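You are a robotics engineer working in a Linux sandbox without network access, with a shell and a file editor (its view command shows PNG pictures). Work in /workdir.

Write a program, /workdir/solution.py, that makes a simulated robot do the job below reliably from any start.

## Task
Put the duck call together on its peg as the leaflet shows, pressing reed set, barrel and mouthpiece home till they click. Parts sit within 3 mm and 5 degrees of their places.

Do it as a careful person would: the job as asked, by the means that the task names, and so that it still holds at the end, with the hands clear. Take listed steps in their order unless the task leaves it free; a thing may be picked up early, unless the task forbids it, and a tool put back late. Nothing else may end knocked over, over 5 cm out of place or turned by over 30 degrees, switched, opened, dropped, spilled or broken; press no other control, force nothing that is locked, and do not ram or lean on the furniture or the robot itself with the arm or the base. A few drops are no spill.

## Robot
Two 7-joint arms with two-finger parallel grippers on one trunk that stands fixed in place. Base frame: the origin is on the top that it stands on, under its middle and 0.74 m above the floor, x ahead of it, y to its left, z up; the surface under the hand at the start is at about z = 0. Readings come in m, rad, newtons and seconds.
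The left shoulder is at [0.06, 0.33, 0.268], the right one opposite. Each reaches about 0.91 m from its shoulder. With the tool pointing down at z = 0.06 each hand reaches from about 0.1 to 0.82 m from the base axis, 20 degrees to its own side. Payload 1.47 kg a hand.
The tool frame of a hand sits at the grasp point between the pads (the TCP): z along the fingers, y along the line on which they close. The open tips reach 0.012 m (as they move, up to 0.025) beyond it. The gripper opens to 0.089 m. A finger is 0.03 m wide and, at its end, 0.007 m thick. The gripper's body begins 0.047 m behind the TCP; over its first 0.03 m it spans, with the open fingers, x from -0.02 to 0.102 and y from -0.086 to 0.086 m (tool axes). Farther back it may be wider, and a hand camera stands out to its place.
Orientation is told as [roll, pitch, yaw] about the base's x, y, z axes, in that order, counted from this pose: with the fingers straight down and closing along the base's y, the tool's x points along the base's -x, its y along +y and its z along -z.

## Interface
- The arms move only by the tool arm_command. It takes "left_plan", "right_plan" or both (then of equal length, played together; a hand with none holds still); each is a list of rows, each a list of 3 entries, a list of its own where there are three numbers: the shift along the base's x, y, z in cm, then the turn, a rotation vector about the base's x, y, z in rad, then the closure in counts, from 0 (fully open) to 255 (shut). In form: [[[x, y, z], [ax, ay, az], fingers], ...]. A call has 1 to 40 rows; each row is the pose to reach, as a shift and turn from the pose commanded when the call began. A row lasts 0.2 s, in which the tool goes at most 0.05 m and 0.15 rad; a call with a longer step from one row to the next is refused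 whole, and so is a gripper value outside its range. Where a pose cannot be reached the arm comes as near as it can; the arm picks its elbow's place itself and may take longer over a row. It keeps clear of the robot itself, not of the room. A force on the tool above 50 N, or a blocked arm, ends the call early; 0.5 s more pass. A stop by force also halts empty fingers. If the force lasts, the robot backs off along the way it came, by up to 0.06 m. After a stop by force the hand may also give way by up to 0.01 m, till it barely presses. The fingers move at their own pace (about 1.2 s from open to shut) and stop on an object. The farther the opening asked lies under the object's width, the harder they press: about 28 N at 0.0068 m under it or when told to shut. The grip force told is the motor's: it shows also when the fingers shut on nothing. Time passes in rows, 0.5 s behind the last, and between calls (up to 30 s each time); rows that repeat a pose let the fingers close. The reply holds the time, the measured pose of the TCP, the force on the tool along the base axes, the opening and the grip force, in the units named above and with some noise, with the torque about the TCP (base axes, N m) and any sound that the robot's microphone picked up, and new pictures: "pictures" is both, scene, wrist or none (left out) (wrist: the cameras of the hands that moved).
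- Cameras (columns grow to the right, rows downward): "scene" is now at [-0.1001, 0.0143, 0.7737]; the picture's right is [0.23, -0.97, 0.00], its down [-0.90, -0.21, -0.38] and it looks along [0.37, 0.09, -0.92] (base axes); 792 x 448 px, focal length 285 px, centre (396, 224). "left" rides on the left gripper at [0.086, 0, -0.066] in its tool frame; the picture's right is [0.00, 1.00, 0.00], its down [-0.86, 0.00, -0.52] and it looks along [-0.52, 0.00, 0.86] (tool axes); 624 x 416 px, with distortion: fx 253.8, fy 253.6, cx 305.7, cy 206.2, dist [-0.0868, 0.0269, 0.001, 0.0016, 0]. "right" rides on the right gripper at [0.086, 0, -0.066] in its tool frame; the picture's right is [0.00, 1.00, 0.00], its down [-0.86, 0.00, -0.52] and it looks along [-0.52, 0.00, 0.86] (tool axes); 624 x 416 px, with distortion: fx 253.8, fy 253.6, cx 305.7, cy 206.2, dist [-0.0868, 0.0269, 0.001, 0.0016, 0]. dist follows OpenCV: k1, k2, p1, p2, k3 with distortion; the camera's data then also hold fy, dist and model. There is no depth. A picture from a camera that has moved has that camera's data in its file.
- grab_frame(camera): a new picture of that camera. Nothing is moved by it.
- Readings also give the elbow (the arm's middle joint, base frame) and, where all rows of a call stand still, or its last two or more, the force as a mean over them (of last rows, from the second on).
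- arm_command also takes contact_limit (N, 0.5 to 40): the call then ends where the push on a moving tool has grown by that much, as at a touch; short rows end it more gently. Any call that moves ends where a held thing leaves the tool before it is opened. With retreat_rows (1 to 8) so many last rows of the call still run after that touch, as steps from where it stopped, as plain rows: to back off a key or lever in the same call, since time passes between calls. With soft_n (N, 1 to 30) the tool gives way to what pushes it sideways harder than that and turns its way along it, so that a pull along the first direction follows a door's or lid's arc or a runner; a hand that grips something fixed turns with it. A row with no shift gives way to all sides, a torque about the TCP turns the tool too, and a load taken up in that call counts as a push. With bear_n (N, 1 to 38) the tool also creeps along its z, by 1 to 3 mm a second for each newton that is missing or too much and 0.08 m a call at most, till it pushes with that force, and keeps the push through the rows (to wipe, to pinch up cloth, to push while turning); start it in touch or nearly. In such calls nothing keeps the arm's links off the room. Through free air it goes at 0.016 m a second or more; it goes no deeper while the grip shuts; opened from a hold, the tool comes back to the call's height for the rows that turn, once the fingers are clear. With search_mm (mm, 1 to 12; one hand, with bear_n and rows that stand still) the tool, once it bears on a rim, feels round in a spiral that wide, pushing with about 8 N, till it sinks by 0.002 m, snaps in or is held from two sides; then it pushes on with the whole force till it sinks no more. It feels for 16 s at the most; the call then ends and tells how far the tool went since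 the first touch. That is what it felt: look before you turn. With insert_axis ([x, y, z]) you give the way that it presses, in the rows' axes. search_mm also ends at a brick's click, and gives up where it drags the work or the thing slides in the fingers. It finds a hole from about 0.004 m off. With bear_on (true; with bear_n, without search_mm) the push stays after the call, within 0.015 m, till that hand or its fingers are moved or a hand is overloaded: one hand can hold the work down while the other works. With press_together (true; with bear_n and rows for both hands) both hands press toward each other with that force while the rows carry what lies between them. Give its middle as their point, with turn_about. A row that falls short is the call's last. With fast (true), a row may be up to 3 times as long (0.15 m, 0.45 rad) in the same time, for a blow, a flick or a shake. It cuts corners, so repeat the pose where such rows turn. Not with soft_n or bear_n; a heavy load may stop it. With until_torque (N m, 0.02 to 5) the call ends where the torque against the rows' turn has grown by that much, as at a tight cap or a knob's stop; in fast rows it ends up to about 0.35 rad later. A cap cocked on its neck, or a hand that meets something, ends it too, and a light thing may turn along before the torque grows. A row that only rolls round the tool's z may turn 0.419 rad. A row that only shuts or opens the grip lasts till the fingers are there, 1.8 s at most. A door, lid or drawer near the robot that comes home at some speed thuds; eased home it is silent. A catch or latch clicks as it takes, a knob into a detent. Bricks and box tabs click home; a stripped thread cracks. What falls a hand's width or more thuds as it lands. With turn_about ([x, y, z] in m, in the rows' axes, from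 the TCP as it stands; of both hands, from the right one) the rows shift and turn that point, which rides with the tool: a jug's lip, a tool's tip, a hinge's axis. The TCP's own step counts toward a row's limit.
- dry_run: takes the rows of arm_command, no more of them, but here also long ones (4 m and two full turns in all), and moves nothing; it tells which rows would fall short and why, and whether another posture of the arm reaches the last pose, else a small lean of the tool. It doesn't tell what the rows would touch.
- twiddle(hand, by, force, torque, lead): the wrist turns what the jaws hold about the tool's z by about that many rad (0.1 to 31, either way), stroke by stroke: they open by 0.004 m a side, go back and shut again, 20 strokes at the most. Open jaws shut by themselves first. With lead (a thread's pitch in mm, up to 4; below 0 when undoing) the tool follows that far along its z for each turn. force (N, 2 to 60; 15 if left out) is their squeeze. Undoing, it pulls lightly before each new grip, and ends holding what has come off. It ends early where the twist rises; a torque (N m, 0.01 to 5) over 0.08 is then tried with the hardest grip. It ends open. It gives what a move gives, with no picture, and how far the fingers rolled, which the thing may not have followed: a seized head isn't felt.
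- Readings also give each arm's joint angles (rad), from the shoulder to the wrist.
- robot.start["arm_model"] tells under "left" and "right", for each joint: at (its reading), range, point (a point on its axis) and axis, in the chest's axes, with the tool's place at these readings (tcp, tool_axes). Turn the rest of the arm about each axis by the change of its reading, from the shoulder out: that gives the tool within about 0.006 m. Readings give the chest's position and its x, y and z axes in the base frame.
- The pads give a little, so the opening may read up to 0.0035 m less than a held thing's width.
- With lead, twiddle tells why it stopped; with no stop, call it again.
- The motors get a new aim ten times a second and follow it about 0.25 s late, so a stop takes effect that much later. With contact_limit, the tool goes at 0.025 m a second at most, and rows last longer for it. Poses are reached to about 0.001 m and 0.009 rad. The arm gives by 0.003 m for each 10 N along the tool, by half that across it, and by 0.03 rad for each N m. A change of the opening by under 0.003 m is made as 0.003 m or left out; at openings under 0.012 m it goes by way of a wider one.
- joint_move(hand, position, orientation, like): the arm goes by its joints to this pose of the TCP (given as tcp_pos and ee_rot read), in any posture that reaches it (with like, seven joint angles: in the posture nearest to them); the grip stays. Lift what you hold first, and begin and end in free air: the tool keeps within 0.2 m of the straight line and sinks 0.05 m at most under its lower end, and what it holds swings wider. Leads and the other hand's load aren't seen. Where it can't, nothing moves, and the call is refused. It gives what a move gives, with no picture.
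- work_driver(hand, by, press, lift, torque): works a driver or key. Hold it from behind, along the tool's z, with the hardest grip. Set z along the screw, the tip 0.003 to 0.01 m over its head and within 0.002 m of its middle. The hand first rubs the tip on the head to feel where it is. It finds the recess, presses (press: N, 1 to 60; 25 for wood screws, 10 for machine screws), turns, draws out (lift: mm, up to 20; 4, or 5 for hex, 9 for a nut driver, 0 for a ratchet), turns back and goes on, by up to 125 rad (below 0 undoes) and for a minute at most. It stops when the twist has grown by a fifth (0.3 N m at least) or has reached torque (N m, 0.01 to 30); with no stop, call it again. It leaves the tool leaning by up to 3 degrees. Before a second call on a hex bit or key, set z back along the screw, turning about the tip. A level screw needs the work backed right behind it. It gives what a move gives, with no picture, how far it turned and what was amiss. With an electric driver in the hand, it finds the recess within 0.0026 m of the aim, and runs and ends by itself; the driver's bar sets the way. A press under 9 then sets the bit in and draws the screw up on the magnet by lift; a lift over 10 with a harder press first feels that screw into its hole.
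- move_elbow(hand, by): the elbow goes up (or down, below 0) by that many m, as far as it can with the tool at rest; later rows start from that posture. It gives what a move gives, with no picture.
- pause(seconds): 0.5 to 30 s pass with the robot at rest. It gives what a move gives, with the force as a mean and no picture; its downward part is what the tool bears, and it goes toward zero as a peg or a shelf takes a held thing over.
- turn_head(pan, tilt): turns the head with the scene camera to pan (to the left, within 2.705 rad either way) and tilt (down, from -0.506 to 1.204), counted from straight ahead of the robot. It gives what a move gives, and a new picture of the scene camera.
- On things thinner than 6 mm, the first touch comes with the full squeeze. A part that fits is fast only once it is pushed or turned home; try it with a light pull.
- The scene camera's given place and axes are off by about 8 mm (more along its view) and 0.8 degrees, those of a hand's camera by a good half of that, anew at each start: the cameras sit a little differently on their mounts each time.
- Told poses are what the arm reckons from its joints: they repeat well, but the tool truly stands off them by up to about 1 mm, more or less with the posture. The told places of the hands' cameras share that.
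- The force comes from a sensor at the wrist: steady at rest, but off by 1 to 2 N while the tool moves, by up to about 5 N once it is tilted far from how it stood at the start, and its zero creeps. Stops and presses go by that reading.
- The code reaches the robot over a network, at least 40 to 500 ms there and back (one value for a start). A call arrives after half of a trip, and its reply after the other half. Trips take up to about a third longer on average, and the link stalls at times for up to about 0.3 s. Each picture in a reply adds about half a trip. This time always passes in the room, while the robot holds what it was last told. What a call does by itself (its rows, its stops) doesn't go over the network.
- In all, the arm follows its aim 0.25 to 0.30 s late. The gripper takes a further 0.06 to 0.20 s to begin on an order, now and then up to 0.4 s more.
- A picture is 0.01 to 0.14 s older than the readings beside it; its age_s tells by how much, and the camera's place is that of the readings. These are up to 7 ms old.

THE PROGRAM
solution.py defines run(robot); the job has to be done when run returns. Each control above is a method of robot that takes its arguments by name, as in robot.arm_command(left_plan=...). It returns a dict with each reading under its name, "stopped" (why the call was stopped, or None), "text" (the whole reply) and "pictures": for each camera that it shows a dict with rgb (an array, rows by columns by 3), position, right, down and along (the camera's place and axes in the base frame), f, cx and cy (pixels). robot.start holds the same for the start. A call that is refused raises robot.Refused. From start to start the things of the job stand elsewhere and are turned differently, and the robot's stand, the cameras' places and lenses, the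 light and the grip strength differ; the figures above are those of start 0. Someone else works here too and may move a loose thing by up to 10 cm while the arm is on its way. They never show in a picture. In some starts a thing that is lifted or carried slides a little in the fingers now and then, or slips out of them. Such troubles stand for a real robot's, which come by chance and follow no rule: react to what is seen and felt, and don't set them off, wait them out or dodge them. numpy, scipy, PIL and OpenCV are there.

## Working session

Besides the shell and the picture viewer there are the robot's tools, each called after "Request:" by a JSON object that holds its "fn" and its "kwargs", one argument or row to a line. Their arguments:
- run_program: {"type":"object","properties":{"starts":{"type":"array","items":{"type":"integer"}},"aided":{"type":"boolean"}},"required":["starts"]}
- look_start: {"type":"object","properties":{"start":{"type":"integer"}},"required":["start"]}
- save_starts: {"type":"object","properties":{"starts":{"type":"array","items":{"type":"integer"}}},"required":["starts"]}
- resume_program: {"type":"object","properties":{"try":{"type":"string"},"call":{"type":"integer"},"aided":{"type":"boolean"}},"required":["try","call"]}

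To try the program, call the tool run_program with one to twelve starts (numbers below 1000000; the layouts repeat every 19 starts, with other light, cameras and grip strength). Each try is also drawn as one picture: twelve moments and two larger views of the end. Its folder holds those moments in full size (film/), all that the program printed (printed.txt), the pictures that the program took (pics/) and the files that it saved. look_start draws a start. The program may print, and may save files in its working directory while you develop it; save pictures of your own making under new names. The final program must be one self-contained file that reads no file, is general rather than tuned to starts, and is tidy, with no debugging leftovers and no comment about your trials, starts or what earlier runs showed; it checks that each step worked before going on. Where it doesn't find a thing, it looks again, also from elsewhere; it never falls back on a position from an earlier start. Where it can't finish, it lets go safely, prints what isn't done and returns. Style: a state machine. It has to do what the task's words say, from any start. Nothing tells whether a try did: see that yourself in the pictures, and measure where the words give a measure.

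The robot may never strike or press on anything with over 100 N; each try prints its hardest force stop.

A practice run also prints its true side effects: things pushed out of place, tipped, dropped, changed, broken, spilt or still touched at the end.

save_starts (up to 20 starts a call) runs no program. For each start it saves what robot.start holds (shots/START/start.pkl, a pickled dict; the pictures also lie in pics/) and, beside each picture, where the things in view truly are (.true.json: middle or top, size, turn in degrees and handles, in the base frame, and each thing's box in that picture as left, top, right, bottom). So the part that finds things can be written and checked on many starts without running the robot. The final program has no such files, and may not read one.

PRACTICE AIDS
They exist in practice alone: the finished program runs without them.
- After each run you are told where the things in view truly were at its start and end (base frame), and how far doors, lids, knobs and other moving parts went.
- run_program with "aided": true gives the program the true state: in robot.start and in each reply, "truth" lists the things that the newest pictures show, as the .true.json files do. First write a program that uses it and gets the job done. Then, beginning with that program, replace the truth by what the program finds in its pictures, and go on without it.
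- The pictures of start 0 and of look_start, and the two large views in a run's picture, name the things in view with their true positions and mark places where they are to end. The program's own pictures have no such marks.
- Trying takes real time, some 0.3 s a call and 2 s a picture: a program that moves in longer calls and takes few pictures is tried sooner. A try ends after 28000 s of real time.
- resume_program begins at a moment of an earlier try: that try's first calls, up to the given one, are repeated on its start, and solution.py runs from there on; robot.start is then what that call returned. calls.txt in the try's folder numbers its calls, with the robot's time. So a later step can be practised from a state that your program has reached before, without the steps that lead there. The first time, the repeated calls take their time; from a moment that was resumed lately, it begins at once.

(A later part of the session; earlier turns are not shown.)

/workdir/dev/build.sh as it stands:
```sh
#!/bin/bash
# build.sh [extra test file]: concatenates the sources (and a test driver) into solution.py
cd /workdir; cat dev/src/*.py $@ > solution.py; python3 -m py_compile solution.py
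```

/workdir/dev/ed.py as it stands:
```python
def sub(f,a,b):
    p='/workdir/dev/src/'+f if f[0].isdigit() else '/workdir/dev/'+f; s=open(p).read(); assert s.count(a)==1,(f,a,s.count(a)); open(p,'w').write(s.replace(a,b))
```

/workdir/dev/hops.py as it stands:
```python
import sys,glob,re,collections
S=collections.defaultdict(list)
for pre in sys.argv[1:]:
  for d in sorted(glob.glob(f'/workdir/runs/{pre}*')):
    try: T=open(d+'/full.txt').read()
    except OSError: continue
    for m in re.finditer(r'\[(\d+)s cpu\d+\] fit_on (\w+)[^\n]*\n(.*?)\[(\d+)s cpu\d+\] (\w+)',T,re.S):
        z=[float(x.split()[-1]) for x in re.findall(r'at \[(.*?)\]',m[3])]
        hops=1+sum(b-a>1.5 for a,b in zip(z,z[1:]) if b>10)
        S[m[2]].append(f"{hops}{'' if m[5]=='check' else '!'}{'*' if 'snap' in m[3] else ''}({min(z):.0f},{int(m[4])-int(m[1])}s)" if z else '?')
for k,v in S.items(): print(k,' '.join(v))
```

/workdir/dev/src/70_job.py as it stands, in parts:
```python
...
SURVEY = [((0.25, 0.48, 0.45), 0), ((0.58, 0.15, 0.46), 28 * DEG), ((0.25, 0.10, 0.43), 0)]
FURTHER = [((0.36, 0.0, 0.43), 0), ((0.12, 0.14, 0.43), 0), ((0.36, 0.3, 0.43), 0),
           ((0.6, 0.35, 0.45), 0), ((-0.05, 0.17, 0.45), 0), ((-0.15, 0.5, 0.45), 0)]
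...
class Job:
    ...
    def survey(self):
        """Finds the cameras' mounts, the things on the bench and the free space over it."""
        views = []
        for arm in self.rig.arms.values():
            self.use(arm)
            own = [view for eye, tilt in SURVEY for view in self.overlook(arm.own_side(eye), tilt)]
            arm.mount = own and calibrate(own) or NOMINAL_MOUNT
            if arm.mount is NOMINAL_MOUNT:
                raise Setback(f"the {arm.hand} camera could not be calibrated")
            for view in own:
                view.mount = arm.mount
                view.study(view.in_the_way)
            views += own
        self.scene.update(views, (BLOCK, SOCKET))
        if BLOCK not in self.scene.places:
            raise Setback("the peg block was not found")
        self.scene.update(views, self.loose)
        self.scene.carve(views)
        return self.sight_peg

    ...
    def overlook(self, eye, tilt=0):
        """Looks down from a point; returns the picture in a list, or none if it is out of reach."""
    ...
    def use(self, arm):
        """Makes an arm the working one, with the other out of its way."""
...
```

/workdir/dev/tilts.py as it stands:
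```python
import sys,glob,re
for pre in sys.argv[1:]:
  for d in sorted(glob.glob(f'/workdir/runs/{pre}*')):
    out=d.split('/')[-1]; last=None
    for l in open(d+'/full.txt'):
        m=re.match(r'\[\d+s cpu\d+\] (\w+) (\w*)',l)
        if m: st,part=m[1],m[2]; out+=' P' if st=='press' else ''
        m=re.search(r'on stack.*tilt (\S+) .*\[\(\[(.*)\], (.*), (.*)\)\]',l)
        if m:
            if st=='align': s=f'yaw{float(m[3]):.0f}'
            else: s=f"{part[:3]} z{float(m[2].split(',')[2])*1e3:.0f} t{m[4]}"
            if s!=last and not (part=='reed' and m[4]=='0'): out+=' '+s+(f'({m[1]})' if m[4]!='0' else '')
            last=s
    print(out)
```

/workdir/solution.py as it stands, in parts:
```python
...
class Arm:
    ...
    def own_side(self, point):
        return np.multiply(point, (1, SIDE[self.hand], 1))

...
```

Request:
{"fn": "run_program", "kwargs": {
  "starts": [106,108,109,105,113,114,115,116,117,118,119,125],
  "aided": true
}}

```text
start 106: the program ran to its end; ended at 717 s after 532 calls; force stops 0; side effects: none; picture: runs/033_start106/film.png
truly, at the start (base frame, m): call insert middle [0.176, 0.201, 0.032], turned -162.0 degrees; brass band middle [0.126, -0.01, 0.006], turned -96.0 degrees; reed set middle [0.212, 0.024, 0.008], turned -103.0 degrees; call barrel middle [0.31, -0.21, 0.016], turned 130.0 degrees; mouthpiece middle [0.204, -0.108, 0.014], turned -167.0 degrees; leaflet middle [0.496, -0.02, 0.133], turned -84.0 degrees; new impeller middle [0.23, 0.39, 0.012], turned -90.0 degrees
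truly, at the end (base frame, m): call insert middle [0.25, -0.04, 0.05], turned 104.0 degrees; brass band middle [0.25, -0.04, 0.12], turned -105.0 degrees; call barrel middle [0.25, -0.04, 0.1], turned 7.0 degrees; mouthpiece middle [0.25, -0.04, 0.14], turned -152.0 degrees; pump cover middle [0.27, 0.56, 0.139], turned -90.0 degrees; leaflet middle [0.19, -0.811, 0.133], turned 0.0 degrees; scrap tray middle [0.32, 0.76, 0.011], turned -90.0 degrees; leaflet middle [0.539, 0.56, 0.133], turned -90.0 degrees
The duck call is together.

start 108: the program ran to its end; ended at 1000 s after 574 calls; force stops 0; side effects: none; picture: runs/033_start108/film.png
truly, at the start (base frame, m): call insert middle [0.192, 0.087, 0.032], turned 149.0 degrees; brass band middle [0.032, 0.143, 0.006], turned 52.0 degrees; reed set middle [0.267, -0.016, 0.008], turned 59.0 degrees; call barrel middle [0.153, 0.197, 0.016], turned -167.0 degrees; mouthpiece middle [0.217, 0.286, 0.014], turned -108.0 degrees; leaflet middle [0.501, 0.123, 0.133], turned -101.0 degrees; pump cover middle [0.27, 0.76, 0.139], turned -90.0 degrees; new impeller middle [0.23, 0.59, 0.012], turned -90.0 degrees; leaflet middle [0.539, 0.76, 0.133], turned -90.0 degrees
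truly, at the end (base frame, m): call insert middle [0.25, 0.16, 0.05], turned 70.0 degrees; brass band middle [0.249, 0.16, 0.12], turned 36.0 degrees; reed set middle [0.25, 0.16, 0.096], turned -91.0 degrees; call barrel middle [0.25, 0.16, 0.1], turned -121.0 degrees; mouthpiece middle [0.25, 0.16, 0.14], turned -108.0 degrees; pump cover middle [0.27, 0.76, 0.139], turned -90.0 degrees; leaflet middle [0.539, 0.76, 0.133], turned -90.0 degrees; leaflet middle [0.19, -0.611, 0.133], turned 0.0 degrees; new impeller middle [0.23, 0.59, 0.012], turned -90.0 degrees; scrap tray middle [0.32, 0.96, 0.011], turned -90.0 degrees
pick: a move was stopped: stopped in row 4 (right hand): the held thing left the tool; the commanded pose is now the measured one
The duck call is together.

start 109: the program ran to its end; ended at 794 s after 486 calls; force stops 0; side effects: none; picture: runs/033_start109/film.png
truly, at the start (base frame, m): call insert middle [0.308, 0.113, 0.032], turned 119.0 degrees; brass band middle [0.379, -0.025, 0.006], turned -174.0 degrees; reed set middle [0.201, 0.104, 0.008], turned -102.0 degrees; call barrel middle [0.236, -0.175, 0.016], turned -103.0 degrees; mouthpiece middle [0.101, 0.038, 0.014], turned 167.0 degrees; leaflet middle [0.563, -0.075, 0.133], turned -89.0 degrees; new impeller middle [0.23, 0.34, 0.012], turned -90.0 degrees; pump cover middle [0.27, 0.51, 0.139], turned -90.0 degrees; leaflet middle [0.539, 0.51, 0.133], turned -90.0 degrees
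truly, at the end (base frame, m): call insert middle [0.25, -0.09, 0.05], turned 173.0 degrees; brass band middle [0.25, -0.09, 0.12], turned -180.0 degrees; reed set middle [0.25, -0.09, 0.096], turned -90.0 degrees; call barrel middle [0.25, -0.09, 0.1], turned -87.0 degrees; mouthpiece middle [0.25, -0.09, 0.14], turned 163.0 degrees; pump cover middle [0.27, 0.51, 0.139], turned -90.0 degrees; leaflet middle [0.19, -0.861, 0.133], turned 0.0 degrees; scrap tray middle [0.32, 0.71, 0.011], turned -90.0 degrees; leaflet middle [0.539, 0.51, 0.133], turned -90.0 degrees
The duck call is together.

start 105: the program ran to its end; ended at 776 s after 566 calls; force stops 0; side effects: none; picture: runs/033_start105/film.png
truly, at the start (base frame, m): call insert middle [0.312, -0.106, 0.032], turned -176.0 degrees; brass band middle [0.229, -0.083, 0.006], turned 86.0 degrees; reed set middle [0.188, -0.018, 0.008], turned -35.0 degrees; call barrel middle [0.213, 0.173, 0.016], turned 89.0 degrees; mouthpiece middle [0.08, 0.124, 0.014], turned 71.0 degrees; leaflet middle [0.541, -0.008, 0.133], turned -81.0 degrees; new impeller middle [0.23, 0.44, 0.012], turned -90.0 degrees
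truly, at the end (base frame, m): call insert middle [0.25, 0.01, 0.05], turned -63.0 degrees; brass band middle [0.25, 0.009, 0.12], turned 121.0 degrees; reed set middle [0.25, 0.01, 0.096], turned -88.0 degrees; call barrel middle [0.25, 0.01, 0.1], turned 55.0 degrees; mouthpiece middle [0.25, 0.01, 0.14], turned 36.0 degrees; pump cover middle [0.27, 0.61, 0.139], turned -90.0 degrees; leaflet middle [0.19, -0.761, 0.133], turned 0.0 degrees; leaflet middle [0.539, 0.61, 0.133], turned -90.0 degrees; scrap tray middle [0.32, 0.81, 0.011], turned -90.0 degrees
carry: a move was stopped: stopped (left hand): the held thing left the tool; the commanded pose is now the measured one
The duck call is together.

start 113: the program ran to its end; ended at 749 s after 478 calls; force stops 0; side effects: none; picture: runs/033_start113/film.png
truly, at the start (base frame, m): call insert middle [0.113, -0.012, 0.032], turned 120.0 degrees; brass band middle [0.17, -0.084, 0.006], turned 179.0 degrees; reed set middle [0.068, 0.147, 0.008], turned 30.0 degrees; call barrel middle [0.354, 0.036, 0.016], turned 57.0 degrees; mouthpiece middle [0.26, 0.228, 0.014], turned 130.0 degrees; leaflet middle [0.517, 0.051, 0.133], turned -89.0 degrees; pump cover middle [0.27, 0.66, 0.139], turned -90.0 degrees; leaflet middle [0.539, 0.66, 0.133], turned -90.0 degrees
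truly, at the end (base frame, m): call insert middle [0.25, 0.06, 0.05], turned 25.0 degrees; brass band middle [0.25, 0.061, 0.12], turned -176.0 degrees; call barrel middle [0.25, 0.06, 0.1], turned -144.0 degrees; mouthpiece middle [0.25, 0.06, 0.14], turned 123.0 degrees; pump cover middle [0.27, 0.66, 0.139], turned -90.0 degrees; leaflet middle [0.19, -0.711, 0.133], turned 0.0 degrees; leaflet middle [0.539, 0.66, 0.133], turned -90.0 degrees; scrap tray middle [0.32, 0.86, 0.011], turned -90.0 degrees
The duck call is together.

start 114: the program ran to its end; ended at 859 s after 559 calls; force stops 0; side effects: none; picture: runs/033_start114/film.png
truly, at the start (base frame, m): call insert middle [0.212, -0.217, 0.032], turned -142.0 degrees; brass band middle [0.068, 0.06, 0.006], turned 17.0 degrees; reed set middle [0.191, 0.151, 0.008], turned 43.0 degrees; call barrel middle [0.224, 0.238, 0.016], turned -121.0 degrees; mouthpiece middle [0.313, 0.252, 0.014], turned 105.0 degrees; leaflet middle [0.506, 0.007, 0.133], turned -107.0 degrees; leaflet middle [0.489, 0.61, 0.133], turned -90.0 degrees
truly, at the end (base frame, m): call insert middle [0.2, 0.01, 0.05], turned 96.0 degrees; brass band middle [0.2, 0.009, 0.12], turned 0.0 degrees; call barrel middle [0.2, 0.01, 0.1], turned -21.0 degrees; mouthpiece middle [0.2, 0.01, 0.14], turned 103.0 degrees; pump cover middle [0.22, 0.61, 0.139], turned -90.0 degrees; leaflet middle [0.489, 0.61, 0.133], turned -90.0 degrees; leaflet middle [0.14, -0.761, 0.133], turned 0.0 degrees; scrap tray middle [0.27, 0.81, 0.011], turned -90.0 degrees
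The duck call is together.

start 115: the program ran to its end; ended at 720 s after 482 calls; force stops 0; side effects: none; picture: runs/033_start115/film.png
truly, at the start (base frame, m): call insert middle [0.367, -0.016, 0.032], turned -129.0 degrees; brass band middle [0.306, -0.171, 0.006], turned 126.0 degrees; reed set middle [0.228, 0.2, 0.008], turned 70.0 degrees; call barrel middle [0.339, 0.207, 0.016], turned -98.0 degrees; mouthpiece middle [0.175, 0.098, 0.014], turned -151.0 degrees; leaflet middle [0.53, -0.167, 0.133], turned -92.0 degrees; new impeller middle [0.23, 0.39, 0.012], turned -90.0 degrees; pump cover middle [0.27, 0.56, 0.139], turned -90.0 degrees; leaflet middle [0.539, 0.56, 0.133], turned -90.0 degrees
truly, at the end (base frame, m): call insert middle [0.25, -0.04, 0.05], turned 107.0 degrees; brass band middle [0.25, -0.04, 0.12], turned 137.0 degrees; reed set middle [0.25, -0.04, 0.096], turned -91.0 degrees; call barrel middle [0.25, -0.04, 0.1], turned -148.0 degrees; mouthpiece middle [0.25, -0.04, 0.14], turned -179.0 degrees; pump cover middle [0.27, 0.56, 0.139], turned -90.0 degrees; leaflet middle [0.19, -0.811, 0.133], turned 0.0 degrees; scrap tray middle [0.32, 0.76, 0.011], turned -90.0 degrees; leaflet middle [0.539, 0.56, 0.133], turned -90.0 degrees
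The duck call is together.

start 116: the program ran to its end; ended at 770 s after 474 calls; force stops 0; side effects: none; picture: runs/033_start116/film.png
truly, at the start (base frame, m): call insert middle [0.289, -0.114, 0.032], turned -78.0 degrees; brass band middle [0.186, 0.124, 0.006], turned 25.0 degrees; reed set middle [0.259, 0.109, 0.008], turned 175.0 degrees; call barrel middle [0.367, -0.17, 0.016], turned 53.0 degrees; mouthpiece middle [0.382, 0.243, 0.014], turned 164.0 degrees; leaflet middle [0.539, -0.079, 0.133], turned -86.0 degrees; new impeller middle [0.23, 0.39, 0.012], turned -90.0 degrees; pump cover middle [0.27, 0.56, 0.139], turned -90.0 degrees
truly, at the end (base frame, m): call insert middle [0.25, -0.04, 0.05], turned -22.0 degrees; brass band middle [0.25, -0.041, 0.12], turned -18.0 degrees; call barrel middle [0.25, -0.04, 0.1], turned 17.0 degrees; mouthpiece middle [0.25, -0.04, 0.14], turned 150.0 degrees; pump cover middle [0.27, 0.56, 0.139], turned -90.0 degrees; leaflet middle [0.19, -0.811, 0.133], turned 0.0 degrees; scrap tray middle [0.32, 0.76, 0.011], turned -90.0 degrees; leaflet middle [0.539, 0.56, 0.133], turned -90.0 degrees
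The duck call is together.

start 117: the program ran to its end; ended at 909 s after 523 calls; force stops 0; side effects: none; picture: runs/033_start117/film.png
truly, at the start (base frame, m): call insert middle [0.106, -0.091, 0.032], turned 5.0 degrees; brass band middle [0.306, 0.079, 0.006], turned -165.0 degrees; reed set middle [0.258, -0.023, 0.008], turned -163.0 degrees; call barrel middle [0.105, 0.129, 0.016], turned -63.0 degrees; mouthpiece middle [0.203, 0.174, 0.014], turned 22.0 degrees; leaflet middle [0.479, 0.136, 0.133], turned -101.0 degrees; leaflet middle [0.489, 0.66, 0.133], turned -90.0 degrees
truly, at the end (base frame, m): call insert middle [0.2, 0.06, 0.05], turned -104.0 degrees; brass band middle [0.2, 0.06, 0.12], turned -144.0 degrees; reed set middle [0.2, 0.06, 0.096], turned -90.0 degrees; call barrel middle [0.2, 0.06, 0.1], turned -166.0 degrees; mouthpiece middle [0.2, 0.06, 0.14], turned 10.0 degrees; leaflet middle [0.489, 0.66, 0.133], turned -90.0 degrees; leaflet middle [0.14, -0.711, 0.133], turned 0.0 degrees; new impeller middle [0.18, 0.49, 0.012], turned -90.0 degrees
The duck call is together.

start 118: the program ran to its end; ended at 829 s after 610 calls; force stops 0; side effects: none; picture: runs/033_start118/film.png
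truly, at the start (base frame, m): call insert middle [0.081, -0.106, 0.032], turned -109.0 degrees; brass band middle [0.249, -0.319, 0.006], turned 155.0 degrees; reed set middle [0.164, 0.038, 0.008], turned -165.0 degrees; call barrel middle [0.295, -0.063, 0.016], turned 105.0 degrees; mouthpiece middle [0.205, 0.125, 0.014], turned 8.0 degrees; leaflet middle [0.505, -0.022, 0.133], turned -86.0 degrees
truly, at the end (base frame, m): call insert middle [0.2, -0.089, 0.05], turned 18.0 degrees; brass band middle [0.199, -0.089, 0.12], turned 135.0 degrees; reed set middle [0.2, -0.089, 0.096], turned -90.0 degrees; call barrel middle [0.2, -0.09, 0.1], turned 11.0 degrees; mouthpiece middle [0.2, -0.09, 0.14], turned -21.0 degrees; pump cover middle [0.22, 0.51, 0.139], turned -90.0 degrees; scrap tray middle [0.27, 0.71, 0.011], turned -90.0 degrees; leaflet middle [0.489, 0.51, 0.133], turned -90.0 degrees; leaflet middle [0.14, -0.861, 0.133], turned 0.0 degrees
pick: a move was stopped: stopped in row 5 (left hand): the held thing left the tool; the commanded pose is now the measured one
carry: a move was stopped: stopped (left hand): the held thing left the tool; the commanded pose is now the measured one
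carry: a move was stopped: stopped (left hand): the held thing left the tool; the commanded pose is now the measured one
The duck call is together.

start 119: the program ran to its end; ended at 733 s after 540 calls; force stops 0; side effects: none; picture: runs/033_start119/film.png
truly, at the start (base frame, m): call insert middle [0.289, 0.029, 0.032], turned 110.0 degrees; brass band middle [0.357, -0.131, 0.006], turned -74.0 degrees; reed set middle [0.222, -0.12, 0.008], turned -70.0 degrees; call barrel middle [0.093, -0.104, 0.016], turned 151.0 degrees; mouthpiece middle [0.274, 0.195, 0.014], turned -79.0 degrees; leaflet middle [0.528, -0.138, 0.133], turned -91.0 degrees; new impeller middle [0.23, 0.39, 0.012], turned -90.0 degrees; pump cover middle [0.27, 0.56, 0.139], turned -90.0 degrees
truly, at the end (base frame, m): call insert middle [0.25, -0.04, 0.05], turned 168.0 degrees; brass band middle [0.25, -0.039, 0.12], turned -47.0 degrees; call barrel middle [0.25, -0.04, 0.1], turned -32.0 degrees; mouthpiece middle [0.25, -0.04, 0.14], turned -74.0 degrees; pump cover middle [0.27, 0.56, 0.139], turned -90.0 degrees; leaflet middle [0.19, -0.811, 0.133], turned 0.0 degrees; scrap tray middle [0.32, 0.76, 0.011], turned -90.0 degrees; leaflet middle [0.539, 0.56, 0.133], turned -90.0 degrees
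The duck call is together.

start 125: the program ran to its end; ended at 745 s after 533 calls; force stops 0; side effects: none; picture: runs/033_start125/film.png
truly, at the start (base frame, m): call insert middle [0.176, 0.201, 0.032], turned -162.0 degrees; brass band middle [0.126, -0.01, 0.006], turned -96.0 degrees; reed set middle [0.212, 0.024, 0.008], turned -103.0 degrees; call barrel middle [0.31, -0.21, 0.016], turned 130.0 degrees; mouthpiece middle [0.204, -0.108, 0.014], turned -167.0 degrees; leaflet middle [0.496, -0.02, 0.133], turned -84.0 degrees; new impeller middle [0.23, 0.39, 0.012], turned -90.0 degrees
truly, at the end (base frame, m): call insert middle [0.25, -0.04, 0.05], turned 138.0 degrees; brass band middle [0.25, -0.039, 0.12], turned -127.0 degrees; call barrel middle [0.25, -0.04, 0.1], turned 20.0 degrees; mouthpiece middle [0.25, -0.04, 0.14], turned -147.0 degrees; pump cover middle [0.27, 0.56, 0.139], turned -90.0 degrees; leaflet middle [0.19, -0.811, 0.133], turned 0.0 degrees; scrap tray middle [0.32, 0.76, 0.011], turned -90.0 degrees; leaflet middle [0.539, 0.56, 0.133], turned -90.0 degrees
The duck call is together.
```

```bash
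cd /workdir/dev; cp -r src src_033; python3 tilts.py 033 2>&1 | cut -c1-200; python3 hops.py 033 | cut -c1-250; for d in ../runs/033_*; do echo -n "${d##*start}: "; grep -o "\] [a-z_]* " $d/full.txt | sort | uniq -c | awk '{printf "%s=%s ",$3,$1}'; echo -n "DRY=$(grep -c DRY $d/full.txt) REF=$(grep -c REFUSED $d/full.txt) EXC=$(grep -c EXC $d/full.txt) "; grep leave $d/full.txt | cut -d']' -f1; done | sed 's/leave=1 //; s/sight_peg=1 //; s/survey=1 //'
```

```text
033_start105 ins z51 t0 yaw175 yaw-88 bar z100 t1(0.9) P bar z100 t0 ban z120 t0 mou z140 t0 P
033_start106 ins z51 t0 yaw-25 yaw-90 bar z101 t1(1.2) P bar z100 t0 ban z120 t0 mou z140 t0 P
033_start108 ins z51 t0 yaw2 yaw-90 bar z100 t0 P ban z120 t0 mou z140 t0 P
033_start109 ins z51 t0 yaw-180 yaw-90 bar z100 t0 P ban z120 t0 mou z140 t1(0.3) P mou z140 t0
033_start113 ins z51 t0 yaw27 yaw-91 bar z100 t0 P ban z120 t0 mou z140 t0 P
033_start114 ins z51 t0 yaw30 yaw-89 bar z101 t1(0.3) P bar z100 t0 ban z120 t0 mou z142 t1(1.1) P mou z140 t0
033_start115 ins z51 t0 yaw30 yaw-91 bar z101 t0 P bar z100 t0 ban z120 t0 mou z140 t0 P
033_start116 ins z51 t0 yaw-154 yaw-91 bar z101 t0 P bar z100 t0 ban z120 t0 mou z140 t1(0.4) P mou z140 t0
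033_start117 ins z51 t0 yaw11 yaw-91 bar z101 t1(0.6) P bar z100 t0 ban z120 t0 mou z140 t0 P
033_start118 ins z51 t0 yaw180 yaw-90 bar z100 t0 P ban z120 t0 mou z140 t1(0.8) P mou z140 t0
033_start119 ins z51 t0 yaw-149 yaw-91 bar z100 t0 P ban z120 t0 mou z140 t0 P
033_start125 ins z51 t0 yaw-64 yaw-90 bar z101 t0 P bar z100 t0 ban z120 t0 mou z140 t0 P
insert 1(-0,34s) 1(0,28s) 1(-0,39s) 1(0,34s) 1(0,36s) 1(-0,35s) 1(-0,37s) 1(-0,33s) 1(2,37s) 1(0,40s) 1(-0,31s) 1(-0,39s)
reed 1*(-1,33s) 1*(-2,36s) 1*(-2,40s) 1*(-1,36s) 1*(-1,40s) 1*(-1,36s) 1*(-0,35s) 1*(-1,38s) 1*(-1,44s) 5*(-2,79s) 1*(-0,34s) 1*(-0,30s)
barrel 1*(1,51s) 1*(1,54s) 1*(0,72s) 1*(1,58s) 1*(1,55s) 1*(1,58s) 1*(1,54s) 1*(1,57s) 6*(-1,172s) 1*(0,53s) 1*(1,71s) 1*(1,48s)
band 5(-0,85s) 1(0,28s) 2(0,54s) 1(-0,37s) 1(-1,30s) 1(0,33s) 1(-0,31s) 1(1,37s) 1(-0,31s) 3(-0,52s) 5(1,85s) 1(0,31s)
mouthpiece 1*(0,42s) 1*(0,41s) 1*(0,58s) 1*(0,50s) 1*(-0,48s) 1(-2,72s) 1*(0,44s) 1*(0,54s) 1*(0,52s) 1*(1,41s) 1*(-0,42s) 1*(0,47s)
105: align=2 approach=7 at=173 carry=6 check=7 fit_on=5 lever=4 next=4 pick=6 press=2 recover=1 seek=6 tilt=12 DRY=0 REF=0 EXC=0 [770s cpu56
106: align=2 approach=7 at=159 carry=5 check=7 fit_on=5 pick=7 press=2 seek=7 set_down=1 tilt=11 DRY=0 REF=0 EXC=0 [713s cpu54
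108: align=2 approach=8 at=168 carry=5 check=7 fit_on=5 lever=1 next=1 pick=7 press=2 recover=1 seek=7 set_down=1 tilt=11 DRY=0 REF=0 EXC=0 [992s cpu57
109: align=2 approach=6 at=154 carry=5 check=7 fit_on=5 pick=6 press=2 seek=6 tilt=10 DRY=0 REF=0 EXC=0 [788s cpu50
113: align=2 approach=5 at=153 carry=5 check=7 fit_on=5 pick=5 press=2 seek=5 tilt=10 DRY=0 REF=0 EXC=0 [743s cpu44
114: align=2 approach=13 at=163 carry=5 check=7 fit_on=5 pick=6 press=2 seek=6 set_down=1 tilt=13 DRY=0 REF=6 EXC=0 [852s cpu65
115: align=2 approach=5 at=141 carry=5 check=7 fit_on=5 pick=5 press=2 seek=5 tilt=10 DRY=0 REF=0 EXC=0 [715s cpu50
116: align=2 approach=5 at=144 carry=5 check=7 fit_on=5 pick=5 press=2 seek=5 tilt=9 DRY=0 REF=0 EXC=0 [764s cpu43
117: align=2 approach=5 at=173 carry=5 check=7 fit_on=5 lever=5 next=5 pick=5 press=2 seek=5 tilt=10 DRY=0 REF=0 EXC=0 [904s cpu43
118: align=2 approach=8 at=185 carry=7 check=7 fit_on=5 lever=6 next=6 pick=8 press=2 recover=3 seek=8 tilt=10 DRY=0 REF=0 EXC=0 [824s cpu59
119: align=2 approach=6 at=181 carry=5 check=7 fit_on=5 lever=4 next=4 pick=5 press=2 seek=5 tilt=11 DRY=0 REF=0 EXC=0 [728s cpu48
125: align=2 approach=6 at=155 carry=5 check=7 fit_on=5 pick=6 press=2 seek=6 set_down=1 tilt=11 DRY=0 REF=0 EXC=0 [740s cpu53
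```

```bash
cd /workdir/runs; grep -v "nudge\|push" 033_start114/full.txt | sed -n '/approach band/,$p' | cut -c1-190 | grep -v "^   pic [0-9]*$" | head -60; sed -n '/fit_on mouth/,$p' 033_start114/full.txt | grep "nudge\|push\|heard" | cut -c1-90 | awk 'NR%2==0 || /heard/' | tail -32
```

```text
[603s cpu57] approach band right
   update band [67. 60.  6.] z1.0 d[-0.7 -0.1 -0. ] 0deg
   grasp (12, -1) wide 57 cost 1.0
[612s cpu59] pick band right
[624s cpu59] carry band right
   pic 35 held err d[-0.8 -0.4 -0.4] 1deg w 34.0
[634s cpu59] fit_on band right
[667s cpu60] check band right
   on stack [ 0.2 -0.3 -0.7] tilt 0.6 yaw -0.8 0.82 d[-0.4 -0.5 -0.7] 1deg [([0.2, 0.01, 0.12], 0.0, 0)]
[671s cpu60] seek mouthpiece right
[671s cpu60] approach mouthpiece right
   update mout [313. 252.  14.] z1.0 d[-0.2  0.2  0. ] 0deg
   grasp (0, 1) wide 54 cost 0.0
[680s cpu63] pick mouthpiece right
[695s cpu63] carry mouthpiece right
   pic 39 held err d[-0.4  0.1 -0.1] 0deg w 32.0
[710s cpu63] fit_on mouthpiece right
[782s cpu63] check mouthpiece right
   on stack [1.3 2.  4.1] tilt 1.1 yaw -5.2 0.81 d[0.6 2.7 2.1] 2deg [([0.2, 0.009, 0.142], 103.0, 1)]
   on stack [0.4 0.5 2.6] tilt 1.0 yaw -6.4 0.78 d[-0.3  1.1  0.6] 2deg [([0.2, 0.009, 0.142], 103.0, 1)]
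   on stack [0.3 0.5 2.4] tilt 1.5 yaw 0.2 0.77 d[-0.4  1.   0.4] 2deg [([0.2, 0.009, 0.142], 103.0, 1)]
[797s cpu64] press mouthpiece right
   heard snap
[846s cpu64] check mouthpiece right
   on stack [-0.8 -0.6  2.3] tilt 0.2 yaw 5.4 0.86 d[-1.4 -0.8  2.3] 0deg [([0.2, 0.01, 0.14], 103.0, 0)]
[852s cpu65] leave  right
!! The duck call is together.
     nudge [0. 0. 0.] at [0.5 0.8 5.3] F [-0.1 -0.1  1. ] T [ 30. -30.   0.]
     nudge [-0.  -0.  -0.8] at [0.6 0.9 5.3] F [-0.4 -0.5  2.8] T [  0. -30.   0.]
     nudge [ 0.  0. -0.] at [0.2 0.6 5. ] F [0.3 0.1 3.4] T [ 40. -40.   0.]
     nudge [0. 0. 0.] at [ 0.5 -0.3  4. ] F [-0.3  0.2  1.4] T [ 50. -20.   0.]
     nudge [-0.1  0.  -0. ] at [ 0.5 -0.1  3.7] F [-0.4  0.3  2.8] T [ 60. -30.   0.]
     nudge [ 0.  0. -0.] at [0.  0.  3.5] F [0.1 0.1 2.9] T [ 50. -70.   0.]
     nudge [ 0.   0.  -0.8] at [0.2 0.1 3.4] F [0.  0.  3.1] T [ 60. -70.   0.]
     nudge [-0.  -0.  -0.8] at [0.5 0.5 2.8] F [-0.6 -0.8  5.1] T [ 10. -20.  10.]
     nudge [ 0.1 -0.1 -0.8] at [0.3 0.3 2.4] F [-0.8 -1.1  8.2] T [10.  0. 10.]
     nudge [-0.1 -0.1 -0.8] at [0.1 0.3 2.1] F [-0.2 -1.3  9.8] T [  0. -30.  10.]
     nudge [ 0.  -0.1 -0.8] at [0.4 0.3 1. ] F [ 0.2 -1.4 10.2] T [ 10. -20.   0.]
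     nudge [-0.  -0.3 -0.8] at [0.3 0.3 0.5] F [-0.3 -1.  12. ] T [30. 10. 10.]
     nudge [-0.1 -0.2 -0.8] at [ 0.6  0.4 -1.7] F [-0.4 -0.5 12.3] T [-20. -30.   0.]
     nudge [-0.1 -0.1 -0.8] at [ 0.7  0.6 -1.8] F [-0.7 -0.8 13.7] T [-50. -30.   0.]
     nudge [ 0.  -0.2 -0.8] at [ 0.5  0.6 -1.8] F [-0.1 -1.3 17.1] T [-30. -80.   0.]
     nudge [ 0.  -0.1  3.1] at [ 0.2  0.  -1.9] F [ 0.6  1.  11.1] T [  70. -130.   10.]
     nudge [0.  0.1 1.4] at [-0.2 -0.8 -1.6] F [-0.1  1.2  6.3] T [100. -90.  10.]
     nudge [0.  0.1 0.8] at [-0.2 -1.8 -1.4] F [-0.4  0.9  3.2] T [120. -50.   0.]
     push [0. 0. 0.] at [ 0.7 -0.1  2.6] F [ 0.  -0.1 -0.6]
     push [ 0.  -0.  -0.8] at [0.1 0.  2.4] F [0.3 0.1 2.2]
     push [-0.  -0.1 -0.8] at [0.4 0.2 2.2] F [-0.6  0.   5.7]
   heard snap
     push [-0.1 -0.  -0.8] at [0.1 0.4 0.6] F [-0.1 -0.7  7. ]
     push [-0.1 -0.2 -0.8] at [0.1 0.9 0.6] F [-0.2 -1.6  9.7]
     push [-0.1 -0.2 -0.8] at [0.3 0.6 0.5] F [-1.  -1.4 11.3]
     push [-0.1 -0.2 -0.8] at [0.5 1.1 0.2] F [-0.9 -2.1 14.7]
     push [-0.2 -0.2 -0.8] at [0.7 1.  0.2] F [-1.8 -1.9 18. ]
     push [-0.1 -0.3 -0.8] at [0.3 1.2 0.2] F [-0.5 -2.4 19.5]
     push [-0.1 -0.3 -0.8] at [0.4 0.9 0.2] F [-1.  -2.1 22.6]
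     push [-0.1 -0.3  4.1] at [-0.2 -0.3  0.5] F [ 0.1  0.9 14.9]
     push [0.1 0.1 1.8] at [-0.5 -1.8  0.6] F [0.3 0.9 8.1]
     push [0.1 0.1 1. ] at [-1.1 -2.8  1. ] F [0.9 0.5 3.7]
```

```bash
cd /workdir/runs; grep -B1 -A1 "REFUSED" 033_start114/full.txt | cut -c1-230 | head -14; grep "update" 033_start114/full.txt | cut -c1-60 | sed -n 5,16p
```

```text
[205s cpu30] approach reed set right
   REFUSED joint_move it found no way there; nothing moved right [1.35, 0.39, 0.05, 2.0, -0.03, 0.76, -0.91]
[209s cpu32] approach reed set right
   REFUSED joint_move it found no way there; nothing moved right [0.75, 0.5, 0.7, 1.98, -0.44, 0.82, -0.63]
[213s cpu34] approach reed set right
   REFUSED joint_move it found no way there; nothing moved right [2.03, 0.49, -0.68, 1.98, 0.42, 0.82, -1.22]
[216s cpu36] approach reed set right
   REFUSED joint_move it found no way there; nothing moved right [1.35, 0.39, 0.05, 2.0, -0.03, 0.76, -0.91]
[219s cpu38] approach reed set right
   REFUSED joint_move it found no way there; nothing moved right [0.75, 0.5, 0.7, 1.98, -0.44, 0.82, -0.63]
[222s cpu39] approach reed set right
   REFUSED joint_move it found no way there; nothing moved right [2.03, 0.49, -0.68, 1.98, 0.42, 0.82, -1.22]
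[226s cpu41] approach reed set right
   update reed [154. 187.   8.] z-0.0 d[-0.3  1.  -0.2] 0deg
   update reed [154. 187.   8.] z-0.0 d[-0.4  0.7 -0.2] 1deg
   update reed [160. 160.   8.] z-0.0 d[-0.8  0.1 -0.2] 1deg
   update reed [161. 160.   8.] z-0.0 d[-0.1 -0.2 -0.2] 1deg
   update barr [224. 239.  16.] z-0.0 d[-0.4  1.   0.2] 0deg
   update band [67. 60.  6.] z1.0 d[-0.7 -0.1 -0. ] 0deg
   update mout [313. 252.  14.] z1.0 d[-0.2  0.2  0. ] 0deg
```

```bash
cd /workdir/dev && python3 - <<'E'
from ed import sub
sub('70_job.py','''        views = []
        for arm in self.rig.arms.values():
            self.use(arm)
            own = [view for eye, tilt in SURVEY for view in self.overlook(arm.own_side(eye), tilt)]
''','''        views, eyes = [], SURVEY + FURTHER[:2 * self.setbacks]      # from more places each time
        for arm in self.rig.arms.values():
            self.use(arm)
            own = [view for eye, tilt in eyes for view in self.overlook(arm.own_side(eye), tilt)]
''')
E
cd /workdir; sh dev/build.sh; awk 'length>100 {print FNR": "length": "$0}' solution.py; grep -n -i "truth\|pickle\|open(\|debug\|TODO\|trial\|start [0-9]" solution.py; grep -n "print(" solution.py; wc -l solution.py; md5sum solution.py; cp solution.py dev/final_a.py
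```

```text
1470:                print(f"{state.__name__}: {trouble}")
1775:            print(f"leave: {trouble}")
1778:        print("Not done: " + "; ".join(undone) if undone else "The duck call is together.")
1948 solution.py
75b4cdae2494c7ca300402ee82e90202  solution.py
```

Request:
{"fn": "run_program", "kwargs": {
  "starts": [200,201,202,203,204,205,206,207,208,209]
}}

```text
start 200: the program ran to its end; ended at 849 s after 540 calls; force stops 0; side effects: none; picture: runs/034_start200/film.png
truly, at the start (base frame, m): call insert middle [0.312, -0.106, 0.032], turned -176.0 degrees; brass band middle [0.229, -0.083, 0.006], turned 86.0 degrees; reed set middle [0.188, -0.018, 0.008], turned -35.0 degrees; call barrel middle [0.213, 0.173, 0.016], turned 89.0 degrees; mouthpiece middle [0.08, 0.124, 0.014], turned 71.0 degrees; leaflet middle [0.541, -0.008, 0.133], turned -81.0 degrees; new impeller middle [0.23, 0.44, 0.012], turned -90.0 degrees
truly, at the end (base frame, m): call insert middle [0.25, 0.01, 0.05], turned -16.0 degrees; brass band middle [0.25, 0.009, 0.12], turned 110.0 degrees; call barrel middle [0.25, 0.01, 0.1], turned -21.0 degrees; mouthpiece middle [0.25, 0.01, 0.14], turned 40.0 degrees; pump cover middle [0.27, 0.61, 0.139], turned -90.0 degrees; leaflet middle [0.19, -0.761, 0.133], turned 0.0 degrees; leaflet middle [0.539, 0.61, 0.133], turned -90.0 degrees; scrap tray middle [0.32, 0.81, 0.011], turned -90.0 degrees
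The duck call is together.

start 201: the program ran to its end; ended at 868 s after 590 calls; force stops 0; side effects: none; picture: runs/034_start201/film.png
truly, at the start (base frame, m): call insert middle [0.176, 0.201, 0.032], turned -162.0 degrees; brass band middle [0.126, -0.01, 0.006], turned -96.0 degrees; reed set middle [0.212, 0.024, 0.008], turned -103.0 degrees; call barrel middle [0.31, -0.209, 0.016], turned 130.0 degrees; mouthpiece middle [0.204, -0.108, 0.014], turned -167.0 degrees; leaflet middle [0.496, -0.02, 0.133], turned -84.0 degrees; new impeller middle [0.23, 0.39, 0.012], turned -90.0 degrees; pump cover middle [0.27, 0.56, 0.139], turned -90.0 degrees
truly, at the end (base frame, m): call insert middle [0.25, -0.04, 0.05], turned -21.0 degrees; brass band middle [0.25, -0.041, 0.12], turned -105.0 degrees; call barrel middle [0.25, -0.04, 0.1], turned 9.0 degrees; mouthpiece middle [0.25, -0.04, 0.14], turned -160.0 degrees; pump cover middle [0.27, 0.56, 0.139], turned -90.0 degrees; leaflet middle [0.19, -0.811, 0.133], turned 0.0 degrees; scrap tray middle [0.32, 0.76, 0.011], turned -90.0 degrees; leaflet middle [0.539, 0.56, 0.133], turned -90.0 degrees
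The duck call is together.

start 202: the program ran to its end; ended at 779 s after 550 calls; force stops 0; side effects: none; picture: runs/034_start202/film.png
truly, at the start (base frame, m): call insert middle [0.296, -0.187, 0.032], turned 161.0 degrees; brass band middle [0.225, -0.172, 0.006], turned -158.0 degrees; reed set middle [0.09, 0.034, 0.008], turned -64.0 degrees; call barrel middle [0.119, -0.046, 0.016], turned 62.0 degrees; mouthpiece middle [0.259, 0.042, 0.014], turned 170.0 degrees; leaflet middle [0.523, -0.162, 0.133], turned -106.0 degrees
truly, at the end (base frame, m): call insert middle [0.25, -0.04, 0.05], turned -128.0 degrees; brass band middle [0.249, -0.041, 0.12], turned -131.0 degrees; call barrel middle [0.25, -0.04, 0.1], turned -6.0 degrees; mouthpiece middle [0.25, -0.04, 0.14], turned 172.0 degrees; pump cover middle [0.27, 0.56, 0.139], turned -90.0 degrees; leaflet middle [0.19, -0.811, 0.133], turned 0.0 degrees; scrap tray middle [0.32, 0.76, 0.011], turned -90.0 degrees; leaflet middle [0.539, 0.56, 0.133], turned -90.0 degrees
The duck call is together.

start 203: the program ran to its end; ended at 785 s after 531 calls; force stops 0; side effects: none; picture: runs/034_start203/film.png
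truly, at the start (base frame, m): call insert middle [0.192, 0.087, 0.032], turned 149.0 degrees; brass band middle [0.032, 0.143, 0.006], turned 52.0 degrees; reed set middle [0.267, -0.016, 0.008], turned 59.0 degrees; call barrel middle [0.153, 0.197, 0.016], turned -167.0 degrees; mouthpiece middle [0.217, 0.286, 0.014], turned -108.0 degrees; leaflet middle [0.501, 0.123, 0.133], turned -101.0 degrees; pump cover middle [0.27, 0.76, 0.139], turned -90.0 degrees; new impeller middle [0.23, 0.59, 0.012], turned -90.0 degrees; leaflet middle [0.539, 0.76, 0.133], turned -90.0 degrees
truly, at the end (base frame, m): call insert middle [0.25, 0.16, 0.05], turned 41.0 degrees; brass band middle [0.25, 0.161, 0.12], turned 13.0 degrees; reed set middle [0.25, 0.16, 0.096], turned -90.0 degrees; call barrel middle [0.25, 0.16, 0.1], turned 170.0 degrees; mouthpiece middle [0.25, 0.16, 0.14], turned -104.0 degrees; pump cover middle [0.27, 0.76, 0.139], turned -90.0 degrees; leaflet middle [0.539, 0.76, 0.133], turned -90.0 degrees; leaflet middle [0.19, -0.611, 0.133], turned 0.0 degrees; new impeller middle [0.23, 0.59, 0.012], turned -90.0 degrees; scrap tray middle [0.32, 0.96, 0.011], turned -90.0 degrees
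The duck call is together.

start 204: the program ran to its end; ended at 891 s after 618 calls; force stops 0; side effects: none; picture: runs/034_start204/film.png
truly, at the start (base frame, m): call insert middle [0.308, 0.113, 0.032], turned 119.0 degrees; brass band middle [0.379, -0.025, 0.006], turned -174.0 degrees; reed set middle [0.201, 0.104, 0.008], turned -102.0 degrees; call barrel middle [0.236, -0.175, 0.016], turned -103.0 degrees; mouthpiece middle [0.101, 0.038, 0.014], turned 167.0 degrees; leaflet middle [0.563, -0.075, 0.133], turned -89.0 degrees; new impeller middle [0.23, 0.34, 0.012], turned -90.0 degrees; pump cover middle [0.27, 0.51, 0.139], turned -90.0 degrees
truly, at the end (base frame, m): call insert middle [0.25, -0.09, 0.05], turned 174.0 degrees; brass band middle [0.25, -0.089, 0.12], turned -178.0 degrees; reed set middle [0.25, -0.09, 0.096], turned -91.0 degrees; call barrel middle [0.25, -0.09, 0.1], turned -36.0 degrees; mouthpiece middle [0.25, -0.09, 0.14], turned 155.0 degrees; pump cover middle [0.27, 0.51, 0.139], turned -90.0 degrees; leaflet middle [0.19, -0.861, 0.133], turned 0.0 degrees; scrap tray middle [0.32, 0.71, 0.011], turned -90.0 degrees; leaflet middle [0.539, 0.51, 0.133], turned -90.0 degrees
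carry: a move was stopped: stopped (left hand): the held thing left the tool; the commanded pose is now the measured one
The duck call is together.

start 205: the program ran to its end; ended at 668 s after 471 calls; force stops 0; side effects: none; picture: runs/034_start205/film.png
truly, at the start (base frame, m): call insert middle [0.193, -0.098, 0.032], turned -137.0 degrees; brass band middle [0.293, -0.187, 0.006], turned -122.0 degrees; reed set middle [0.316, -0.059, 0.008], turned -18.0 degrees; call barrel middle [0.201, 0.124, 0.016], turned 174.0 degrees; mouthpiece middle [0.264, 0.139, 0.014], turned -42.0 degrees; leaflet middle [0.533, -0.172, 0.133], turned -98.0 degrees; new impeller middle [0.23, 0.39, 0.012], turned -90.0 degrees; pump cover middle [0.27, 0.56, 0.139], turned -90.0 degrees; leaflet middle [0.539, 0.56, 0.133], turned -90.0 degrees
truly, at the end (base frame, m): call insert middle [0.25, -0.04, 0.05], turned -9.0 degrees; brass band middle [0.25, -0.04, 0.12], turned -114.0 degrees; reed set middle [0.25, -0.04, 0.096], turned -90.0 degrees; call barrel middle [0.25, -0.04, 0.1], turned 13.0 degrees; mouthpiece middle [0.25, -0.04, 0.14], turned -40.0 degrees; pump cover middle [0.27, 0.56, 0.139], turned -90.0 degrees; leaflet middle [0.19, -0.811, 0.133], turned 0.0 degrees; scrap tray middle [0.32, 0.76, 0.011], turned -90.0 degrees; leaflet middle [0.539, 0.56, 0.133], turned -90.0 degrees
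The duck call is together.

start 206: the program ran to its end; ended at 757 s after 499 calls; force stops 0; side effects: none; picture: runs/034_start206/film.png
truly, at the start (base frame, m): call insert middle [0.172, -0.041, 0.032], turned -26.0 degrees; brass band middle [0.127, 0.202, 0.006], turned -2.0 degrees; reed set middle [0.271, -0.051, 0.008], turned -171.0 degrees; call barrel middle [0.018, 0.147, 0.016], turned -33.0 degrees; mouthpiece middle [0.237, 0.153, 0.014], turned -101.0 degrees; leaflet middle [0.536, -0.053, 0.133], turned -94.0 degrees; pump cover middle [0.27, 0.66, 0.139], turned -90.0 degrees; new impeller middle [0.23, 0.49, 0.012], turned -90.0 degrees; leaflet middle [0.539, 0.66, 0.133], turned -90.0 degrees
truly, at the end (base frame, m): call insert middle [0.25, 0.06, 0.05], turned -93.0 degrees; brass band middle [0.25, 0.06, 0.12], turned 10.0 degrees; reed set middle [0.25, 0.06, 0.096], turned -90.0 degrees; call barrel middle [0.25, 0.06, 0.1], turned -148.0 degrees; mouthpiece middle [0.25, 0.06, 0.14], turned -109.0 degrees; pump cover middle [0.27, 0.66, 0.139], turned -90.0 degrees; leaflet middle [0.19, -0.711, 0.133], turned 0.0 degrees; leaflet middle [0.539, 0.66, 0.133], turned -90.0 degrees; scrap tray middle [0.32, 0.86, 0.011], turned -90.0 degrees; new impeller middle [0.23, 0.49, 0.012], turned -90.0 degrees
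The duck call is together.

start 207: the program ran to its end; ended at 651 s after 484 calls; force stops 0; side effects: none; picture: runs/034_start207/film.png
truly, at the start (base frame, m): call insert middle [0.097, -0.042, 0.032], turned 31.0 degrees; brass band middle [0.212, -0.195, 0.006], turned 162.0 degrees; reed set middle [0.219, 0.026, 0.008], turned 68.0 degrees; call barrel middle [0.092, 0.108, 0.016], turned 30.0 degrees; mouthpiece middle [0.185, 0.197, 0.014], turned -32.0 degrees; leaflet middle [0.461, 0.051, 0.133], turned -75.0 degrees
truly, at the end (base frame, m): call insert middle [0.15, 0.01, 0.05], turned 69.0 degrees; brass band middle [0.15, 0.01, 0.12], turned 157.0 degrees; call barrel middle [0.15, 0.01, 0.1], turned -143.0 degrees; mouthpiece middle [0.15, 0.01, 0.14], turned -47.0 degrees; leaflet middle [0.439, 0.61, 0.133], turned -90.0 degrees; leaflet middle [0.09, -0.761, 0.133], turned 0.0 degrees
The duck call is together.

start 208: the program ran to its end; ended at 769 s after 471 calls; force stops 0; side effects: none; picture: runs/034_start208/film.png
truly, at the start (base frame, m): call insert middle [0.113, -0.012, 0.032], turned 120.0 degrees; brass band middle [0.17, -0.084, 0.006], turned 179.0 degrees; reed set middle [0.068, 0.147, 0.008], turned 30.0 degrees; call barrel middle [0.354, 0.036, 0.016], turned 57.0 degrees; mouthpiece middle [0.26, 0.228, 0.014], turned 130.0 degrees; leaflet middle [0.517, 0.051, 0.133], turned -89.0 degrees; new impeller middle [0.23, 0.49, 0.012], turned -90.0 degrees
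truly, at the end (base frame, m): call insert middle [0.25, 0.06, 0.05], turned 26.0 degrees; brass band middle [0.25, 0.06, 0.12], turned -154.0 degrees; reed set middle [0.25, 0.06, 0.096], turned -91.0 degrees; call barrel middle [0.25, 0.06, 0.1], turned 76.0 degrees; mouthpiece middle [0.25, 0.06, 0.14], turned 119.0 degrees; pump cover middle [0.27, 0.66, 0.139], turned -90.0 degrees; leaflet middle [0.19, -0.711, 0.133], turned 0.0 degrees; leaflet middle [0.539, 0.66, 0.133], turned -90.0 degrees; scrap tray middle [0.32, 0.86, 0.011], turned -90.0 degrees; new impeller middle [0.23, 0.49, 0.012], turned -90.0 degrees
The duck call is together.

start 209: the program ran to its end; ended at 751 s after 470 calls; force stops 0; side effects: none; picture: runs/034_start209/film.png
truly, at the start (base frame, m): call insert middle [0.212, -0.217, 0.032], turned -142.0 degrees; brass band middle [0.068, 0.06, 0.006], turned 17.0 degrees; reed set middle [0.191, 0.151, 0.008], turned 43.0 degrees; call barrel middle [0.224, 0.238, 0.016], turned -121.0 degrees; mouthpiece middle [0.313, 0.252, 0.014], turned 105.0 degrees; leaflet middle [0.506, 0.007, 0.133], turned -107.0 degrees; leaflet middle [0.489, 0.61, 0.133], turned -90.0 degrees
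truly, at the end (base frame, m): call insert middle [0.2, 0.01, 0.05], turned 100.0 degrees; brass band middle [0.199, 0.01, 0.12], turned 7.0 degrees; call barrel middle [0.2, 0.01, 0.1], turned -152.0 degrees; mouthpiece middle [0.2, 0.01, 0.14], turned 104.0 degrees; pump cover middle [0.22, 0.61, 0.139], turned -90.0 degrees; leaflet middle [0.489, 0.61, 0.133], turned -90.0 degrees; leaflet middle [0.14, -0.761, 0.133], turned 0.0 degrees; scrap tray middle [0.27, 0.81, 0.011], turned -90.0 degrees
The duck call is together.
```

```bash
cd /workdir && md5sum solution.py dev/final_a.py && wc -l solution.py && ls runs | tail -25 && ls runs/034_start200 runs/034_start200/pics | head -80
```

```text
75b4cdae2494c7ca300402ee82e90202  solution.py
75b4cdae2494c7ca300402ee82e90202  dev/final_a.py
1948 solution.py
030_start109
031_start109
032_start109
033_start105
033_start106
033_start108
033_start109
033_start113
033_start114
033_start115
033_start116
033_start117
033_start118
033_start119
033_start125
034_start200
034_start201
034_start202
034_start203
034_start204
034_start205
034_start206
034_start207
034_start208
034_start209
runs/034_start200:
calls.txt
film
film.png
pics
printed.txt
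solution.py

runs/034_start200/pics:
000_left.json
000_left.png
000_right.json
000_right.png
000_scene.json
000_scene.png
009_left.json
009_left.png
014_left.json
014_left.png
021_left.json
021_left.png
030_right.json
030_right.png
035_right.json
035_right.png
042_right.json
042_right.png
048_right.json
048_right.png
052_right.json
052_right.png
061_left.json
061_left.png
066_left.json
066_left.png
072_left.json
072_left.png
078_left.json
078_left.png
121_left.json
121_left.png
128_left.json
128_left.png
134_left.json
134_left.png
167_left.json
167_left.png
173_left.json
173_left.png
179_left.json
179_left.png
233_left.json
233_left.png
237_left.json
237_left.png
242_left.json
242_left.png
263_left.json
263_left.png
267_left.json
267_left.png
274_left.json
274_left.png
277_left.json
277_left.png
348_left.json
348_left.png
352_left.json
352_left.png
393_left.json
393_left.png
397_left.json
397_left.png
404_left.json
404_left.png
409_left.json
409_left.png
482_left.json
482_left.png
490_right.json
```

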